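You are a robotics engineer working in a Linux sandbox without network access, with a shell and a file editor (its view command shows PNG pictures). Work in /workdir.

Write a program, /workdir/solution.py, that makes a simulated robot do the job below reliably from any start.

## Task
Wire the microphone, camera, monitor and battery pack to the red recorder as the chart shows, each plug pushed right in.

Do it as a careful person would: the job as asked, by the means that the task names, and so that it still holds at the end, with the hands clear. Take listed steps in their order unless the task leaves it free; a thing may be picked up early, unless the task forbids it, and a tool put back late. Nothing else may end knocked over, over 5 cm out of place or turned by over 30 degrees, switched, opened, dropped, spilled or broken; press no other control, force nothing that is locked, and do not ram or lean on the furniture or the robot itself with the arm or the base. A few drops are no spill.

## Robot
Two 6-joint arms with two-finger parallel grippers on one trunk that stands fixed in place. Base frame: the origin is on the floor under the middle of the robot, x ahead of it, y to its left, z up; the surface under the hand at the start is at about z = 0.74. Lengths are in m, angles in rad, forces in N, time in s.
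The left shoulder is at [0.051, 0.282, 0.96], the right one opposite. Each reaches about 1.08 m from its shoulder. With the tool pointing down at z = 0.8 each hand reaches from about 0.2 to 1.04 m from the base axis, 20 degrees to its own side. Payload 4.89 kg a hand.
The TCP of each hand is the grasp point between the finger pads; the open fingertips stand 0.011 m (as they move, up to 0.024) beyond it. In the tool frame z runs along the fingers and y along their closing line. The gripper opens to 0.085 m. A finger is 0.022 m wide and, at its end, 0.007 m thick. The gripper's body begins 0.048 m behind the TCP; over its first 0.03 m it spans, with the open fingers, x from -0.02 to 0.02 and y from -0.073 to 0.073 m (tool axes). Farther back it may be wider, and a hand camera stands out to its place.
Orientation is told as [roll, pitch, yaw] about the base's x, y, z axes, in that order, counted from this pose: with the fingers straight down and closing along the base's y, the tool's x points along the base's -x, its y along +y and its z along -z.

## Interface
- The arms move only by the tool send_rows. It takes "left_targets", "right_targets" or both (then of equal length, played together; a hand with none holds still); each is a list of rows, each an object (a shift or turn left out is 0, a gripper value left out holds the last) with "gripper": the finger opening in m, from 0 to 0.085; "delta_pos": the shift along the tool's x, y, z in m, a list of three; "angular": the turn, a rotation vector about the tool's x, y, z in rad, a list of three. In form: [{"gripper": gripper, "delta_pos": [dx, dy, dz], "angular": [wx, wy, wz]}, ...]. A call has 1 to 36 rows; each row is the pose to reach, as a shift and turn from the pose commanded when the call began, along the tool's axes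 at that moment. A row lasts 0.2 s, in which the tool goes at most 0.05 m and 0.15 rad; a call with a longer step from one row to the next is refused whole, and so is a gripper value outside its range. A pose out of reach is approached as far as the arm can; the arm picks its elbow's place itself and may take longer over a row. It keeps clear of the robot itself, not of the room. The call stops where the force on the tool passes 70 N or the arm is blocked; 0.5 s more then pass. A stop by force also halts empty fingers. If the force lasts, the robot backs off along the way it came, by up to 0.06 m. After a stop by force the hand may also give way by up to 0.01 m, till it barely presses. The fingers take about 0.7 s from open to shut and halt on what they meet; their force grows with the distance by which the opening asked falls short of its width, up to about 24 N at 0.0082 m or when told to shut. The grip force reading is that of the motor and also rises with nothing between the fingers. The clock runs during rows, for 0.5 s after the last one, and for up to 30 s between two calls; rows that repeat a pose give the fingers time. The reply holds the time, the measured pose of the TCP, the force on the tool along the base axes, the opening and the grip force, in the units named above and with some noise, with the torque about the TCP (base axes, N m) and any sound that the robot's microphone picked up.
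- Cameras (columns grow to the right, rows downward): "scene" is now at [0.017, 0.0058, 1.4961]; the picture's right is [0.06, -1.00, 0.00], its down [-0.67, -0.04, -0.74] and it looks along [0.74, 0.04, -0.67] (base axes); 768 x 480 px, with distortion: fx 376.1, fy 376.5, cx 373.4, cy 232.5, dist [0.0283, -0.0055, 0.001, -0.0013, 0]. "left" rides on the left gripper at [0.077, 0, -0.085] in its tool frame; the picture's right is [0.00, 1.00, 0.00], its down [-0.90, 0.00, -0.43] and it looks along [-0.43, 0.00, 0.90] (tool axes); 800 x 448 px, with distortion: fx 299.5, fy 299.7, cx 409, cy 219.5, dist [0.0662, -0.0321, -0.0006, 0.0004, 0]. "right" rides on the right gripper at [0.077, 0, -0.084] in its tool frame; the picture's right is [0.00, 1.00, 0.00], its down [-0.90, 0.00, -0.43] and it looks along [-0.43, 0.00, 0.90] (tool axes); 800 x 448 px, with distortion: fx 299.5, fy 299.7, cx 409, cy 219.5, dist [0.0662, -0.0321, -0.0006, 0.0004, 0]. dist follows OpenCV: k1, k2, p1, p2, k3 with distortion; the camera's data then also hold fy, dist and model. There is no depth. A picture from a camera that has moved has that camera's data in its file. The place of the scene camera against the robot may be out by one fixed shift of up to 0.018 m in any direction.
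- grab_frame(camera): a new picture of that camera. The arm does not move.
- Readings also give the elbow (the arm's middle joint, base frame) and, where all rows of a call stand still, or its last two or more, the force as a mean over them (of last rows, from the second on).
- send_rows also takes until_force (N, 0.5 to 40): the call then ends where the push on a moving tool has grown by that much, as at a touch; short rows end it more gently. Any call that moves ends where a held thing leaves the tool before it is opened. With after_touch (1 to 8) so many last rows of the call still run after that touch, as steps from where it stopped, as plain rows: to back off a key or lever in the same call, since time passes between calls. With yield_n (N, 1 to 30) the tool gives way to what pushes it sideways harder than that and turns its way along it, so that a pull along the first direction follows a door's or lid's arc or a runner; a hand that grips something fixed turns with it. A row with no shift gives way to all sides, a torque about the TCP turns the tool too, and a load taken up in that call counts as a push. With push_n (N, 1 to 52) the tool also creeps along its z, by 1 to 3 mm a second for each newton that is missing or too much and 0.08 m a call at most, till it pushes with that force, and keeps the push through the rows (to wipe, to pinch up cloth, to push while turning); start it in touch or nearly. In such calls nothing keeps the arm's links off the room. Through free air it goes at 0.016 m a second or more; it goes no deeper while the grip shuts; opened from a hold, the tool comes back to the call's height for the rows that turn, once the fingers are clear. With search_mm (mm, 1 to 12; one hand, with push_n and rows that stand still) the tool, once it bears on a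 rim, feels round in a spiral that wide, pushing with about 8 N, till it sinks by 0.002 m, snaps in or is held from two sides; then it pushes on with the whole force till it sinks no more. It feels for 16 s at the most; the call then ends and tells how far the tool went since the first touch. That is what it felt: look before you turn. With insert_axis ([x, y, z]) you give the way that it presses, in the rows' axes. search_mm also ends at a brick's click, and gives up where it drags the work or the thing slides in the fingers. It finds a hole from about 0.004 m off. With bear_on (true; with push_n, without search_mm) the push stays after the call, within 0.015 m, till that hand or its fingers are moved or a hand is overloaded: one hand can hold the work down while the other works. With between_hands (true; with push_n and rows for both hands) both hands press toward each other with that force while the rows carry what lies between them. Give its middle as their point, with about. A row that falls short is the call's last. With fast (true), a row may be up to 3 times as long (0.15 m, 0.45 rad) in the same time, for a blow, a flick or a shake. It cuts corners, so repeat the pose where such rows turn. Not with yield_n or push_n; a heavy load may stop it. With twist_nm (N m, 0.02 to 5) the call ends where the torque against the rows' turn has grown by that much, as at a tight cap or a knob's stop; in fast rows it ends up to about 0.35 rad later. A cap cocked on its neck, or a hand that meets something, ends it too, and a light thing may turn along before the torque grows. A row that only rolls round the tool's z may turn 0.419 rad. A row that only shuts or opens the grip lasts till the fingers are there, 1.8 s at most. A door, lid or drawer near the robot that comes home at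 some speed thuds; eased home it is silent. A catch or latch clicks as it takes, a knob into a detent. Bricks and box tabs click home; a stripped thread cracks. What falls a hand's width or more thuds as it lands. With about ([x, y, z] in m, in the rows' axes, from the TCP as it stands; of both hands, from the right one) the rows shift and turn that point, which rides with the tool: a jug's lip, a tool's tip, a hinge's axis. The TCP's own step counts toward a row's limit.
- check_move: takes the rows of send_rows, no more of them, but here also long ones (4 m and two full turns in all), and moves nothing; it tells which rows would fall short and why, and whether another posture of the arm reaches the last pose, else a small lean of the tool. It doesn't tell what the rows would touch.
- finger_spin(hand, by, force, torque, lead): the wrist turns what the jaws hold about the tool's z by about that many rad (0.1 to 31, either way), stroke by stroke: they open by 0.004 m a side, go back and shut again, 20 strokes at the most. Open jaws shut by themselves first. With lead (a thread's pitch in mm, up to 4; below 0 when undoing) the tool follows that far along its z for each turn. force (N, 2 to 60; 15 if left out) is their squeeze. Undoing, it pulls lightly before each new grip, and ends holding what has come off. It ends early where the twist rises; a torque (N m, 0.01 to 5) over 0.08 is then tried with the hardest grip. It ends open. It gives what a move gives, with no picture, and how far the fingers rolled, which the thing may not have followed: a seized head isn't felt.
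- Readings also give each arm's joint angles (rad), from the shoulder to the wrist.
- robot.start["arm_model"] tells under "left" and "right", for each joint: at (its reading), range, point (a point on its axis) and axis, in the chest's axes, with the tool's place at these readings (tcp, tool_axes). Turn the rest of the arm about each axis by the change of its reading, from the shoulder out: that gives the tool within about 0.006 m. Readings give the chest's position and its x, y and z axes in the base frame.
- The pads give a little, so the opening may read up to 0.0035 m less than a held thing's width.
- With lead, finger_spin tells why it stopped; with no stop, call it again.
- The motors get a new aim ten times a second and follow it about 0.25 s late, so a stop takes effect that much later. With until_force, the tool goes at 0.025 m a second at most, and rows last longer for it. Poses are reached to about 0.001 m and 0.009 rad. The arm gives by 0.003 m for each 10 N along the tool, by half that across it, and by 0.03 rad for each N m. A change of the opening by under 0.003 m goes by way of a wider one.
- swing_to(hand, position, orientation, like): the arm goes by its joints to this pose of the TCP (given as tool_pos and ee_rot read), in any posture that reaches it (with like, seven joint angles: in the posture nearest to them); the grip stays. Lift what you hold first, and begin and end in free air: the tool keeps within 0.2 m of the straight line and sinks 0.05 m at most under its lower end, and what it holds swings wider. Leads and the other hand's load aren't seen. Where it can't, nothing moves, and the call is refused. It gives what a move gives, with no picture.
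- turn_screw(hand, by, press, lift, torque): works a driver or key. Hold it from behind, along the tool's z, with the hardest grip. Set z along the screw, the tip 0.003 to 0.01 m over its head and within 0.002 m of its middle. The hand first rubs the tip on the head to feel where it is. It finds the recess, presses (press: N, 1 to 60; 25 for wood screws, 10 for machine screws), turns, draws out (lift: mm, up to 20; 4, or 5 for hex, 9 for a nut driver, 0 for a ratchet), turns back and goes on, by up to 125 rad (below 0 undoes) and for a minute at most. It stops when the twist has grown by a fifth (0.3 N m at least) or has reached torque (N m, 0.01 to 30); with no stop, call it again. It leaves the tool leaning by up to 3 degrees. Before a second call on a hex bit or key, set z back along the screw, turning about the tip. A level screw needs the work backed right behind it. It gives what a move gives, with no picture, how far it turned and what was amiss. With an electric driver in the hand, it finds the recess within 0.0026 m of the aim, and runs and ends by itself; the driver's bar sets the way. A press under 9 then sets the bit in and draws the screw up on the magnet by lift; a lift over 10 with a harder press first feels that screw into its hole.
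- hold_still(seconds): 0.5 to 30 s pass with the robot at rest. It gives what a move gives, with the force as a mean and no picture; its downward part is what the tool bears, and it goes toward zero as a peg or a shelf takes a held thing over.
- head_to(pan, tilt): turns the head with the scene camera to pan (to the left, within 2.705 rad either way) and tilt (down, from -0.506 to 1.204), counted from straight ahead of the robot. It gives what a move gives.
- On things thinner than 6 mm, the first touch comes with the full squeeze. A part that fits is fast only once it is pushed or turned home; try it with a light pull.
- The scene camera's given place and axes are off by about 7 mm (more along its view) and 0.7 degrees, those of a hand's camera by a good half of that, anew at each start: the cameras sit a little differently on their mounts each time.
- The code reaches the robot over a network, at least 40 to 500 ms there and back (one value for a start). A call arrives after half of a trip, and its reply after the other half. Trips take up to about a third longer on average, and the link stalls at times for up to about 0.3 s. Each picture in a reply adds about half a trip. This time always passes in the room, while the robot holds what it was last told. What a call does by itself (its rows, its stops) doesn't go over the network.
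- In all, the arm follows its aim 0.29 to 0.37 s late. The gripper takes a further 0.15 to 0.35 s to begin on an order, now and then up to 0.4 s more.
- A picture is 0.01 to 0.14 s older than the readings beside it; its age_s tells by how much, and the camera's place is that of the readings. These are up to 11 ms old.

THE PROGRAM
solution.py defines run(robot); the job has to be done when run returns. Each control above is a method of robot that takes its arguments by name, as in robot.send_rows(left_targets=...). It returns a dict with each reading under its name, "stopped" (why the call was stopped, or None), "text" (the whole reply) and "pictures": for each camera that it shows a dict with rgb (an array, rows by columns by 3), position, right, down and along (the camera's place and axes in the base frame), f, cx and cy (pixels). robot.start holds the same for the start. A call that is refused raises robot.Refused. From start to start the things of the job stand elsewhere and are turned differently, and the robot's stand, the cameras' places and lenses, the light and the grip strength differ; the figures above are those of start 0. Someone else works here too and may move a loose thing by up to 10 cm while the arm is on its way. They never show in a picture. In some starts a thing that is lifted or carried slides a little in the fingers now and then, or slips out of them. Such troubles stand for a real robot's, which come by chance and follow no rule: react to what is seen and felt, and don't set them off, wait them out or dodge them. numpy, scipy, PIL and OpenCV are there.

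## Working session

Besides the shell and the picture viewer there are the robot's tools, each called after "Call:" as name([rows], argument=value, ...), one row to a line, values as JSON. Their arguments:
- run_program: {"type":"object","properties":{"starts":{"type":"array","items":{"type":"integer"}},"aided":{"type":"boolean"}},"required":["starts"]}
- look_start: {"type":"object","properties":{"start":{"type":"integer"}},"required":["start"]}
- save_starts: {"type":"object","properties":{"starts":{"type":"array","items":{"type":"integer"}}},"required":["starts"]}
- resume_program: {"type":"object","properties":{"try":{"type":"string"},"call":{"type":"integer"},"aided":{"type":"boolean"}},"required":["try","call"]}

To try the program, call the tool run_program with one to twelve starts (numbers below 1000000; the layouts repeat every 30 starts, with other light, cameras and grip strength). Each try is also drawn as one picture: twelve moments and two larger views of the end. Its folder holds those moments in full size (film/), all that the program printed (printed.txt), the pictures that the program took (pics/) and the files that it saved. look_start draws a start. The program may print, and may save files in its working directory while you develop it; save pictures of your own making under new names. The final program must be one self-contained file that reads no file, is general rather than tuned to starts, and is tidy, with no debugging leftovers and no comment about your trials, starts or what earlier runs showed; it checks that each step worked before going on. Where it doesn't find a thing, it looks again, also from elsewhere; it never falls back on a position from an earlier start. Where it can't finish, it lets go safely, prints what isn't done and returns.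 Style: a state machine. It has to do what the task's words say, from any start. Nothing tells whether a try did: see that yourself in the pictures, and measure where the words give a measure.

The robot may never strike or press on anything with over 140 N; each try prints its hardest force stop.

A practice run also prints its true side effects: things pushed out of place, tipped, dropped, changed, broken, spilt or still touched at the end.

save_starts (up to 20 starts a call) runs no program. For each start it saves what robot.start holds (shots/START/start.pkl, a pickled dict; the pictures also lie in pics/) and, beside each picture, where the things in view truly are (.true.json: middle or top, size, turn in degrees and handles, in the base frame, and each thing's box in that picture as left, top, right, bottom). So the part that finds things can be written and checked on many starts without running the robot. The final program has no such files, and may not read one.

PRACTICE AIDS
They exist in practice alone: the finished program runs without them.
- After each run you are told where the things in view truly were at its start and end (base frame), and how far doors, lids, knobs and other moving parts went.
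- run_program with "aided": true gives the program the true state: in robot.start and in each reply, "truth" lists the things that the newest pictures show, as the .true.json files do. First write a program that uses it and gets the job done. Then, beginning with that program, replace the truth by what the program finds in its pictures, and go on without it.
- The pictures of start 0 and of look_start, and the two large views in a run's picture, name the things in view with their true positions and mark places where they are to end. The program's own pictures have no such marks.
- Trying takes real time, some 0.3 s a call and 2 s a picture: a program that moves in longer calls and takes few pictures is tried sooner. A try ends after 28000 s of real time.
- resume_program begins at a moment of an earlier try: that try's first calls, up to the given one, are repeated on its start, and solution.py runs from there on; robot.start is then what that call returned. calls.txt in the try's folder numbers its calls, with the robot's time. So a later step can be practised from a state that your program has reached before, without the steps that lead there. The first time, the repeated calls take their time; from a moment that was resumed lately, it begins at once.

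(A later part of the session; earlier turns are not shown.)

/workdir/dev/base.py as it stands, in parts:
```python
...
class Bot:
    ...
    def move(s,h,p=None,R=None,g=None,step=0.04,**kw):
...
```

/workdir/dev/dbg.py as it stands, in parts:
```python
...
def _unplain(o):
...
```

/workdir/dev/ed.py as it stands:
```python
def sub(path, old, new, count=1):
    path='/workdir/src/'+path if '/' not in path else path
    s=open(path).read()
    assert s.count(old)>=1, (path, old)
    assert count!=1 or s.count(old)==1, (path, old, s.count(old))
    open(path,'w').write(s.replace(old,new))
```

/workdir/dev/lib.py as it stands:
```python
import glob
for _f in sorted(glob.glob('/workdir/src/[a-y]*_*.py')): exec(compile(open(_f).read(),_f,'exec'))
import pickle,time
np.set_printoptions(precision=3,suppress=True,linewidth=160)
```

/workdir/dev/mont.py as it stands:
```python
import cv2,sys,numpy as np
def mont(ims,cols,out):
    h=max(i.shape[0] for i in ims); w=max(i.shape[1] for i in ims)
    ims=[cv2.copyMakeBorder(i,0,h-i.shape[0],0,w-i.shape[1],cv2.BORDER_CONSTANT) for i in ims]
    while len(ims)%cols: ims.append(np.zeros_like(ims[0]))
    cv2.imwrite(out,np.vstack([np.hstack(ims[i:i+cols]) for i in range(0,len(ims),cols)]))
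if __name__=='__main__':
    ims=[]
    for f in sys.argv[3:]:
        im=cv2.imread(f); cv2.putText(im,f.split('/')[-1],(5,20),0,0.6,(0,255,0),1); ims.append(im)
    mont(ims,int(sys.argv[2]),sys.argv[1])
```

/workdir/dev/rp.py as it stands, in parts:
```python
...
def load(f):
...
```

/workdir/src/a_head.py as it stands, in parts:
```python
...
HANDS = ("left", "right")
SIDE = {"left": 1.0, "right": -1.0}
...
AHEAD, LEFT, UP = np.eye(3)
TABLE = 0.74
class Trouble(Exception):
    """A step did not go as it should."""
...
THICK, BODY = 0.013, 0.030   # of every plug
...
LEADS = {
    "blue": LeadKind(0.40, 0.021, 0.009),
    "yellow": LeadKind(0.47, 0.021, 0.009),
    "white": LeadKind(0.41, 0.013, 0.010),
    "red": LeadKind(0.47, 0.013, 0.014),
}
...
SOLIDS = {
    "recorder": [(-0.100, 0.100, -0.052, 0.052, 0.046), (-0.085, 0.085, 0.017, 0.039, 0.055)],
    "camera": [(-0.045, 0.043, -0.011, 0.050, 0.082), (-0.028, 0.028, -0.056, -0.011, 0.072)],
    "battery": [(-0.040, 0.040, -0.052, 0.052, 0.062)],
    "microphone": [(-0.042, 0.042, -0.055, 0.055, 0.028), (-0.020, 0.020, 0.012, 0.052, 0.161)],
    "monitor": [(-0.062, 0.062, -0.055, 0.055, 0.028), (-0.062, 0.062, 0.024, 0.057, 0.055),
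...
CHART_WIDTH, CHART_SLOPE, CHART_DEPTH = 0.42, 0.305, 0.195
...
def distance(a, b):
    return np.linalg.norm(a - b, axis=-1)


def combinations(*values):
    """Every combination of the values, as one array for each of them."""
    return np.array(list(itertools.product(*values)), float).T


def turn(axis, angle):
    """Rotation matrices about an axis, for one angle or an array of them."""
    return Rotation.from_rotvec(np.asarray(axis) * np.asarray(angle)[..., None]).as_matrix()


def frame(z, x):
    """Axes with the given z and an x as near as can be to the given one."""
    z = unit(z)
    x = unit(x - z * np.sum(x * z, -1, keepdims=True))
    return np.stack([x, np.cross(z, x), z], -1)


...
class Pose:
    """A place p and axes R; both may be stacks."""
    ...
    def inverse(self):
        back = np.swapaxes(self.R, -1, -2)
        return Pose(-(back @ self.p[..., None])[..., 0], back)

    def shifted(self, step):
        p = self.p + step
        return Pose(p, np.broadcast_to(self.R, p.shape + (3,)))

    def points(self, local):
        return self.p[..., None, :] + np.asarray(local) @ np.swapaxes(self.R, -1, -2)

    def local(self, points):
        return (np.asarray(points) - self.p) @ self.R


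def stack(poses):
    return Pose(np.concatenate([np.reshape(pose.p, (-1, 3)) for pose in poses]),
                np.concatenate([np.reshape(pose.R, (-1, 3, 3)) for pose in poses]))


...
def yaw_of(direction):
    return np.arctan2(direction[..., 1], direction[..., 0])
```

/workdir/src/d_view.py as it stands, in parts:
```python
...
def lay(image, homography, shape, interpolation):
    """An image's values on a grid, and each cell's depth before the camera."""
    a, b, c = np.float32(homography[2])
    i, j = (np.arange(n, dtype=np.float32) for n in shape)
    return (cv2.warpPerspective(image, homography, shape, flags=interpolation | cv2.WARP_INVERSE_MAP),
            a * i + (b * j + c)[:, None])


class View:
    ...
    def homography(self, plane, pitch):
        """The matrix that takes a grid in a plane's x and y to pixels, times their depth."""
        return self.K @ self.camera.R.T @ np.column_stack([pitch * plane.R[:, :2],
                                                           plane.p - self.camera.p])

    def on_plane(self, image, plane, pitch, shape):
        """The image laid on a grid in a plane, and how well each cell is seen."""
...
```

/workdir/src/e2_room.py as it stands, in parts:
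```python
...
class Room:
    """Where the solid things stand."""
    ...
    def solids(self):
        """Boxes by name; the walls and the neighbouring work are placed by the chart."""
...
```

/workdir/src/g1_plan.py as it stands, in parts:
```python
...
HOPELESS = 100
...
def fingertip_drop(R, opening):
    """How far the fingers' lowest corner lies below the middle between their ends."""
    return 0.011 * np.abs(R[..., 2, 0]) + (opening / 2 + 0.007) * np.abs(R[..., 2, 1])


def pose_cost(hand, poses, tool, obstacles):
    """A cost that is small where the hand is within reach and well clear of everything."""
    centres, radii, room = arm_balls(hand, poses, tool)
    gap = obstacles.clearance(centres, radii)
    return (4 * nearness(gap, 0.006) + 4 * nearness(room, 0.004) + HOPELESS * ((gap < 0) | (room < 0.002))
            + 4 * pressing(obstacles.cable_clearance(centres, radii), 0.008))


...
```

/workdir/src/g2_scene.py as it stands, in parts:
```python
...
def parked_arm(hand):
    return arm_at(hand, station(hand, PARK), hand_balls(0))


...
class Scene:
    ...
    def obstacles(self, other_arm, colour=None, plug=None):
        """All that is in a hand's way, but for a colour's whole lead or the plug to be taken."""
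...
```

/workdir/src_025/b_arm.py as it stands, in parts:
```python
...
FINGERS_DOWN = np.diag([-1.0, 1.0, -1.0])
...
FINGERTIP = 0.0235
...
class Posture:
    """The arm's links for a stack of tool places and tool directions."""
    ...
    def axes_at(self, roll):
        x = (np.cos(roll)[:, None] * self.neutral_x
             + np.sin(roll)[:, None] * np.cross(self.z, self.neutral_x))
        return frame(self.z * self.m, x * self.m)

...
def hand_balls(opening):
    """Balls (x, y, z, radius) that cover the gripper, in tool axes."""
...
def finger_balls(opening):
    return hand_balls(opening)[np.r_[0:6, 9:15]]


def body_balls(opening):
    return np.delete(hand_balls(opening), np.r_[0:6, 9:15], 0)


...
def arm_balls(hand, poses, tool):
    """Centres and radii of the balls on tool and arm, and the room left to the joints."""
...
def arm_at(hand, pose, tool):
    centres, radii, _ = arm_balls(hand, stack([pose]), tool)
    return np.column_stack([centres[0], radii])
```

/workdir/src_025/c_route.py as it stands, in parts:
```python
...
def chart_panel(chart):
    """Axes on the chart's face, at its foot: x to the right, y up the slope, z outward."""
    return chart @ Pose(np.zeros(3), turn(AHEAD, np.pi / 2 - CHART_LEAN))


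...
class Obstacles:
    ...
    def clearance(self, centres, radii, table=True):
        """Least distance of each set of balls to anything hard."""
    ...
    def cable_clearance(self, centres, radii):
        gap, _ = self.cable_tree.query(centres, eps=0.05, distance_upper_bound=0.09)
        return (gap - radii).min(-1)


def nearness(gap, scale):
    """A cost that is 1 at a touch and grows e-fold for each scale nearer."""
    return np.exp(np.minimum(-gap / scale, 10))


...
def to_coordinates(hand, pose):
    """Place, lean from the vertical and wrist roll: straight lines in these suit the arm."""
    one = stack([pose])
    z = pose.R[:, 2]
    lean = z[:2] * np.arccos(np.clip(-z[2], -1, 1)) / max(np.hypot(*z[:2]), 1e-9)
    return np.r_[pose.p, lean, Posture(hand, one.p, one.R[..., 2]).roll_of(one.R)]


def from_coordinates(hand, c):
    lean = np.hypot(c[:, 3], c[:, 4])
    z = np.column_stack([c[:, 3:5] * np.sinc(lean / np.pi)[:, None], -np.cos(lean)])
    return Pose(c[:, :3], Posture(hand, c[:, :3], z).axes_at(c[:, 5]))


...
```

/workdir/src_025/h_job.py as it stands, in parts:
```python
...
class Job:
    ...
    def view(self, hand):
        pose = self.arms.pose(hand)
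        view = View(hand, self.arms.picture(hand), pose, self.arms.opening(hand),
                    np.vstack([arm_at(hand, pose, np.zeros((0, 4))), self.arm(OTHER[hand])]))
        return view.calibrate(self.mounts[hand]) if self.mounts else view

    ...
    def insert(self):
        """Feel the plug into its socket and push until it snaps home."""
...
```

View /workdir/view/a.png

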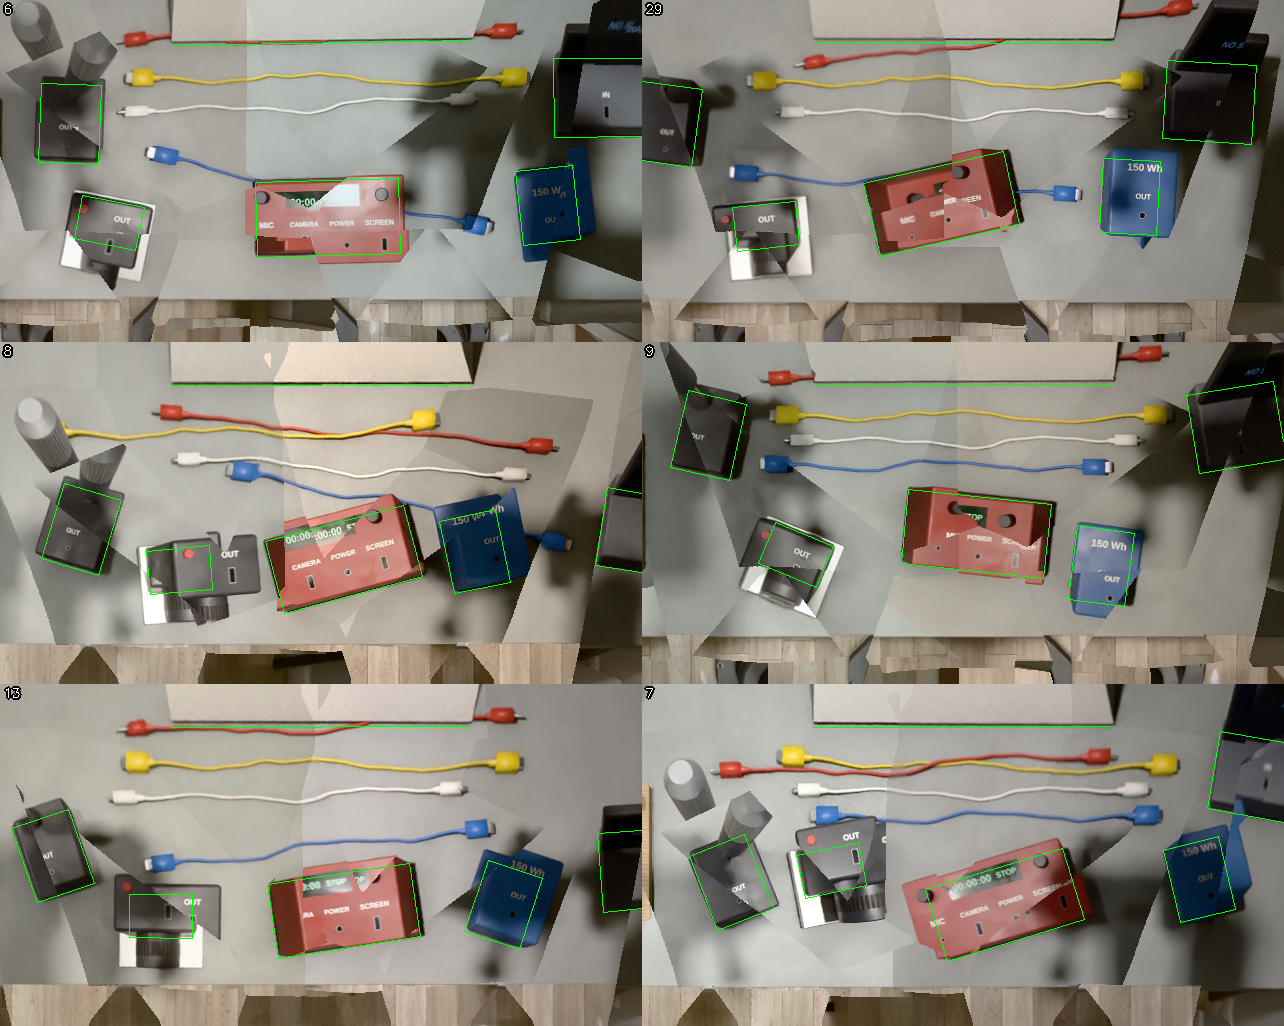

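```bash
cd /workdir; cat > src/g3_snags.py <<'EOF'
# ------------------------------------------------------ leads that are caught

# Ways for a held plug: ahead and outward from the middle of the chart's foot, height over
# the table, and the plug's heading in degrees from outward round toward the robot.
ROUND_CHART = [(-0.015, 0.25, 0, 25), (-0.032, 0.225, 0, 70), (-0.034, 0.195, 0, 105),
               (-0.032, 0.16, 0, 125), (-0.03, 0.12, 0.01, 135), (-0.03, 0.07, 0.01, 135),
               (-0.03, 0.2, 0.004, 40), (-0.025, 0.225, 0, 25)]
OUT_OF_CHART = [(-0.015, 0.25, 0.002, 15), (-0.03, 0.242, 0.016, 30), (-0.07, 0.20, 0.02, 70),
                (-0.11, 0.14, 0.035, 80), (-0.16, 0.12, 0.07, 80), (-0.24, 0.11, 0.10, 75),
                (-0.34, 0.10, 0.11, 65), (-0.49, 0.10, 0.12, 65)]
LEANS, ROLLS = np.radians(range(-60, 61, 10)), np.radians(range(-165, 166, 15))
TURNING = 15   # the cost of a change in lean or roll, for each square radian


@dataclass
class Snag:
    """A lead that is caught under the chart or under a device."""
    colour: str
    thing: str
    ends: dict               # by hand, the plug on its side
    hand: str = None         # that is to draw the lead out from under the chart
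    both_ends: bool = False  # whether the far end is behind the chart's corner too


def ends_of(plugs):
    return dict(zip(HANDS, sorted(plugs, key=lambda plug: -plug.p[1])))


def depth_under(name, poses, places):
    """How far the deepest of some places lies inside a device's footprint; below 0 if outside."""
    _, half_u, _, half_v, _ = SOLIDS[name][0]
    u, v, _ = np.moveaxis(poses.inverse().points(places), -1, 0)
    return np.minimum(half_u - np.abs(u), half_v - np.abs(v)).max(-1)


def device_snags(scene):
    """Leads that lie straight, and yet across a device's footprint."""
    for colour, plugs in scene.loose.items():
        if len(plugs) == 2 and distance(plugs[0].p, plugs[1].p) > LEADS[colour].length + 0.02:
            for name, pose in scene.room.devices.items():
                if depth_under(name, pose, np.linspace(plugs[0].p, plugs[1].p, 100)) > 0.012:
                    yield Snag(colour, name, ends_of(plugs))


def chart_snags(scene, sights):
    """Leads with an end at the chart's foot and a stretch that is not seen in front of it."""
    chart, half = scene.room.chart, CHART_WIDTH / 2
    strip, shape = chart @ Pose(np.array([-half, -0.12, 0.002]), np.eye(3)), (420, 124)
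    u = 0.001 * np.arange(shape[0]) - half
    for colour, plugs in scene.loose.items():
        if len(plugs) < 2 or max(chart.local(plug.p)[1] for plug in plugs) < -0.012:
            continue
        tints, weights = 0, 1e-3
        for sight in sights:
            laid, weight = sight.view.on_plane(sight.tints[colour] / TINT_UNIT, strip, 0.001, shape)
            free, depth = lay(sight.depth, sight.view.homography(strip, 0.001), shape, cv2.INTER_NEAREST)
            tints, weights = tints + laid * weight * (depth < free), weights + weight * (depth < free)
        ends = ends_of(plugs)
        left, right = (chart.local(ends[hand].p)[0] for hand in HANDS)
        hidden = u[((tints / weights).max(0) < 0.6) & (u > left + 0.02) & (u < right - 0.02)]
        if len(hidden) >= 25:
            margins = {"left": half + hidden[3], "right": half - hidden[-4]}
            both = max(margins.values()) < 0.045
            yield Snag(colour, "chart", ends, "left" if both else min(margins, key=margins.get), both)


def way_points(chart, hand, way):
    """Places and headings along a way, in the base frame and at short steps."""
    way = np.array(way, float)
    legs = [np.linspace(a, b, int(distance(a[:3], b[:3]) / 0.035) + 2)[1:] for a, b in zip(way, way[1:])]
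    ahead, out, height, heading = np.vstack([way[0], *legs]).T
    heading = np.radians(heading)
    return (chart.points(np.column_stack([-SIDE[hand] * out, ahead, height + 0.002])),
            np.column_stack([-SIDE[hand] * np.cos(heading), -np.sin(heading), 0 * heading]) @ chart.R.T)


class Haul:
    """Every lean and wrist roll that a hand may have while its fingertips follow a way."""

    def __init__(self, hand, chart, way, obstacles):
        self.hand, self.angles = hand, combinations(LEANS, LEANS, ROLLS).T
        self.places, self.headings = way_points(chart, hand, way)
        self.poses, self.costs = [], []
        fingers = leaning_direction(self.angles[:, :2])
        for place in self.places:
            poses = from_coordinates(hand, np.column_stack([place - FINGERTIP * fingers, self.angles]))
            poses = poses.shifted(np.outer(fingertip_drop(poses.R, THICK), UP))
            centres, radii, room = arm_balls(hand, poses, body_balls(THICK))
            gap = obstacles.clearance(centres, radii)
            self.poses.append(poses)
            self.costs.append(nearness(gap - 0.008, 0.006) + nearness(room - 0.004, 0.002))

    def plan(self, move):
        """The cost of taking a held plug along the way, and the best tool poses for it."""
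        values, later = [], np.zeros((len(LEANS), len(LEANS), len(ROLLS)))
        for place, heading, poses, cost in reversed([*zip(self.places, self.headings, self.poses, self.costs)]):
            plug = poses.R @ move.grasp.held.R
            slope = np.abs(plug[:, 2, 2])
            cost = cost + 2 * (1 - plug[..., 2] @ heading) + 2 * (1 - plug[:, 2] @ move.plug.R[2]) + 3 * slope ** 2
            cost += 300 * np.maximum(0.028 * slope - 0.004 - (place[2] - TABLE), 0)
            later = cost.reshape(later.shape) + later
            values.insert(0, later.ravel())
            for axis, angles in enumerate((LEANS, LEANS, ROLLS)):
                turning = TURNING * np.subtract.outer(angles, angles) ** 2
                later = np.moveaxis((np.moveaxis(later, axis, -1)[..., None, :] + turning).min(-1), -1, axis)
        angles, totals, path = to_coordinates(self.hand, move.grasp.tool)[3:], [], []
        for value, poses in zip(values, self.poses):
            value = value + TURNING * np.sum((self.angles - angles) ** 2, 1)
            angles = self.angles[np.argmin(value)]
            totals.append(value.min())
            path.append(poses[np.argmin(value)])
        return totals[0], path


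def plan_hold(hand, chart, obstacles):
    """A pose for the shut fingers low on the chart's face, leaning away from the other hand."""
    across, lean, bearing, roll = combinations(np.arange(-0.03, 0.13, 0.015), np.radians(range(30, 61, 5)),
                                               np.radians(range(-30, 61, 10)), np.arange(4) * np.pi / 2)
    places = chart_panel(chart).points(np.column_stack([-SIDE[hand] * across, 0 * across + 0.04, 0 * across]))
    z = leaning_direction(np.column_stack([np.cos(bearing), -SIDE[hand] * np.sin(bearing)]) * lean[:, None])
    poses = Pose(places - FINGERTIP * z, frame(z, -AHEAD) @ turn(UP, roll))
    cost = 20 * across + z[:, 2] + np.abs(z[:, 1] + 0.3 * SIDE[hand])
    cost += pose_cost(hand, poses, body_balls(0), obstacles)
    cost += HOPELESS * (arm_balls(hand, poses.shifted(0.015 * z), body_balls(0))[2] < 0.003)
    if cost.min() > HOPELESS:
        raise Trouble(f"the {hand} hand finds no place to hold the chart")
    return poses[np.argmin(cost)]


def clear_place(scene, snag):
    """A pose, little shifted and turned, at which a device stands clear of all leads."""
    du, dv, yaw = combinations(np.arange(-0.02, 0.021, 0.005), np.arange(-0.046, 0.047, 0.002),
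                               np.radians(range(-24, 25, 3)))
    poses = scene.room.devices[snag.thing] @ Pose(np.column_stack([du, dv, 0 * du]), turn(UP, yaw))
    places = [np.linspace(*(plug.p for plug in plugs), 60) for plugs in scene.loose.values() if len(plugs) == 2]
    for name, pose in scene.room.devices.items():
        if name != snag.thing:
            u0, u1, v0, v1, _ = SOLIDS[name][0]
            corners = pose.points([(u0, v0, 0), (u1, v0, 0), (u1, v1, 0), (u0, v1, 0)])
            places += list(np.linspace(corners, np.roll(corners, 1, 0), 10))
    gap = -depth_under(snag.thing, poses, np.vstack(places))
    cost = nearness(gap - 0.011, 0.004) + (np.hypot(du, dv) / 0.042) ** 8 + (yaw / 0.4) ** 4
    return poses[np.argmin(cost)]


def plan_clasp(hand, name, poses, obstacles):
    """Where, in a device's axes, a hand sets both fingertips on its end, to carry it between poses."""
    _, half_u, _, _, top = SOLIDS[name][0]
    lean, pitch, drop, flip = combinations(np.radians(range(20, 56, 5)), np.radians(range(-10, 1, 5)),
                                           (0.008, 0.012, 0.016), (0, np.pi))
    R = (turn(LEFT, -SIDE[hand] * lean) @ turn(UP, flip) @ FINGERS_DOWN)
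    edges = np.column_stack([-SIDE[hand] * half_u + 0 * drop, 0 * drop, top - drop])
    return lean, R, edges
EOF
python3 - <<'EOF'
exec(open('/workdir/dev/ed.py').read())
sub('c_route.py','''def from_coordinates(hand, c):
    lean = np.hypot(c[:, 3], c[:, 4])
    z = np.column_stack([c[:, 3:5] * np.sinc(lean / np.pi)[:, None], -np.cos(lean)])
    return Pose(c[:, :3], Posture(hand, c[:, :3], z).axes_at(c[:, 5]))
''','''def leaning_direction(leans):
    """Directions that lean from straight down by some angles ahead and to the left."""
    size = np.linalg.norm(leans, axis=1)
    return np.column_stack([leans * np.sinc(size / np.pi)[:, None], -np.cos(size)])


def from_coordinates(hand, c):
    return Pose(c[:, :3], Posture(hand, c[:, :3], leaning_direction(c[:, 3:5])).axes_at(c[:, 5]))
''')
EOF
cat > dev/cl.py <<'EOF'
exec(open('dev/lib.py').read()); exec(open('dev/rp.py').read())
for s in (6,29,8):
    sc,_=_unplain(pickle.load(open(f'data/snag{s}.pkl','rb')))
    sn=next(device_snags(sc)); P=sc.room.devices[sn.thing]; t=time.time(); Q=clear_place(sc,sn); D=P.inverse()@Q
    line=np.linspace(*(p.p for p in sn.ends.values()),100)
    print(s,sn.thing,'depth',depth_under(sn.thing,P,line).round(3),'->',depth_under(sn.thing,Q,line).round(3),D.p.round(3),np.degrees(yaw_of(D.R[:,0])).round(),round(time.time()-t,1))
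    C=sc.cables['blue']; print('   seen cable depth',depth_under(sn.thing,Q,C).round(3))
EOF
python3 dev/cl.py
```

```text
6 recorder depth 0.034 -> -0.016 [-0.005 -0.036  0.   ] -15.0 0.4
   seen cable depth -0.012
29 recorder depth 0.044 -> -0.011 [-0.01  -0.042  0.   ] -15.0 0.2
   seen cable depth -0.008
8 battery depth 0.02 -> -0.013 [-0.015 -0.034  0.   ] -15.0 0.2
   seen cable depth -0.038
```

```bash
cd /workdir; python3 - <<'EOF'
exec(open('/workdir/dev/ed.py').read())
s=open('src/g3_snags.py').read()
s=s[:s.index('def plan_clasp')]+'''def plan_clasp(hand, name, places, obstacles):
    """A tool pose in a device's axes, with both fingertips on its end, that suits some places of it."""
    _, half_u, _, _, top = SOLIDS[name][0]
    lean, tilt, flip = combinations(np.radians(range(20, 61, 5)), np.radians(range(-30, 31, 10)), (0, np.pi))
    R = turn(AHEAD, tilt) @ turn(LEFT, -SIDE[hand] * lean) @ turn(UP, flip) @ FINGERS_DOWN
    edge = np.array([-SIDE[hand] * half_u, 0, top - 0.007]) - np.outer(np.abs(R[:, 2, 1]), UP) * CLASP / 2
    tool = Pose(edge - 0.011 * R[..., 0] * np.sign(SIDE[hand] * R[:, :1, 0]) - FINGERTIP * R[..., 2], R)
    cost = 3 * np.abs(lean - 0.6) + 4 * np.abs(tilt)
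    for place in places:
        beside = place @ tool.shifted(-0.004 * SIDE[hand] * AHEAD)
        cost += pose_cost(hand, beside, body_balls(CLASP), obstacles)
        cost += nearness(obstacles.clearance(beside.points(finger_balls(CLASP)[:, :3]), 0.004), 0.002)
    if cost.min() > HOPELESS:
        raise Trouble(f"the {hand} hand cannot get at the {name}")
    return tool[np.argmin(cost)]
'''
s=s.replace('''            corners = pose.points([(u0, v0, 0), (u1, v0, 0), (u1, v1, 0), (u0, v1, 0)])
''','''            corners = pose.points([(u0 - 0.02, v0, 0), (u1 + 0.02, v0, 0), (u1 + 0.02, v1, 0), (u0 - 0.02, v1, 0)])
''')
s=s.replace('''TURNING = 15   # the cost of a change in lean or roll, for each square radian
''','''TURNING = 15   # the cost of a change in lean or roll, for each square radian
CLASP = 0.04   # the opening of fingers that carry a device between them
''')
open('src/g3_snags.py','w').write(s)
EOF
cat > dev/cl.py <<'EOF'
exec(open('dev/lib.py').read()); exec(open('dev/rp.py').read())
for s in (6,29,8):
    sc,_=_unplain(pickle.load(open(f'data/snag{s}.pkl','rb')))
    sn=next(device_snags(sc)); P=sc.room.devices[sn.thing]; t=time.time(); Q=clear_place(sc,sn); D=P.inverse()@Q
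    line=np.linspace(*(p.p for p in sn.ends.values()),100)
    print(s,sn.thing,'depth',depth_under(sn.thing,P,line).round(3),'->',depth_under(sn.thing,Q,line).round(3),D.p.round(3),np.degrees(yaw_of(D.R[:,0])).round(),round(time.time()-t,1))
    room=Room(sc.room.chart,{n:p for n,p in sc.room.devices.items()}); 
    other=parked_arm('right')
    for h in HANDS:
        ob=sc.obstacles(other); ob.boxes=[b for n,B in room.solids().items() if n not in('table',sn.thing) for b in B]
        T=plan_clasp(h,sn.thing,[P,Q],ob)
        W=stack([P@T,Q@T]); c,r,room_=arm_balls(h,W,hand_balls(CLASP))
        print('  ',h,T.p.round(3),'z',T.R[:,2].round(2),'x',T.R[:,0].round(2),'gap',ob.clearance(c,r).round(3),'room',room_.round(3),'cable',ob.cable_clearance(c,r).round(3))
        other=np.vstack([arm_at(h,W[k],hand_balls(CLASP)) for k in (0,1)])
EOF
python3 dev/cl.py
```

```text
6 recorder depth 0.034 -> -0.016 [-0.005 -0.036  0.   ] -15.0 0.4
   left [-0.122  0.     0.052] z [ 0.57  0.   -0.82] x [ 0.82 -0.    0.57] gap [0.028 0.028] room [0.073 0.069] cable [0.033 0.038]
   right [0.122 0.    0.052] z [-0.57  0.   -0.82] x [-0.82  0.    0.57] gap [0.028 0.028] room [0.071 0.07 ] cable [0.026 0.045]
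29 recorder depth 0.044 -> -0.011 [-0.01  -0.042  0.   ] -15.0 0.2
   left [-0.121  0.     0.054] z [ 0.5   0.   -0.87] x [ 0.87 -0.    0.5 ] gap [0.02 0.02] room [0.089 0.084] cable [0.034 0.044]
   right [0.122 0.    0.052] z [-0.57  0.   -0.82] x [-0.82  0.    0.57] gap [0.028 0.028] room [0.071 0.07 ] cable [0.015 0.032]
8 battery depth 0.02 -> -0.015 [-0.005 -0.038  0.   ] -18.0 0.2
   left [-0.062  0.     0.068] z [ 0.57  0.   -0.82] x [-0.82  0.   -0.57] gap [0.014 0.02 ] room [0.044 0.029] cable [0.055 0.073]
   right [0.058 0.    0.073] z [-0.34  0.   -0.94] x [-0.94  0.    0.34] gap [0.035 0.033] room [0.12  0.116] cable [0.06  inf]
```

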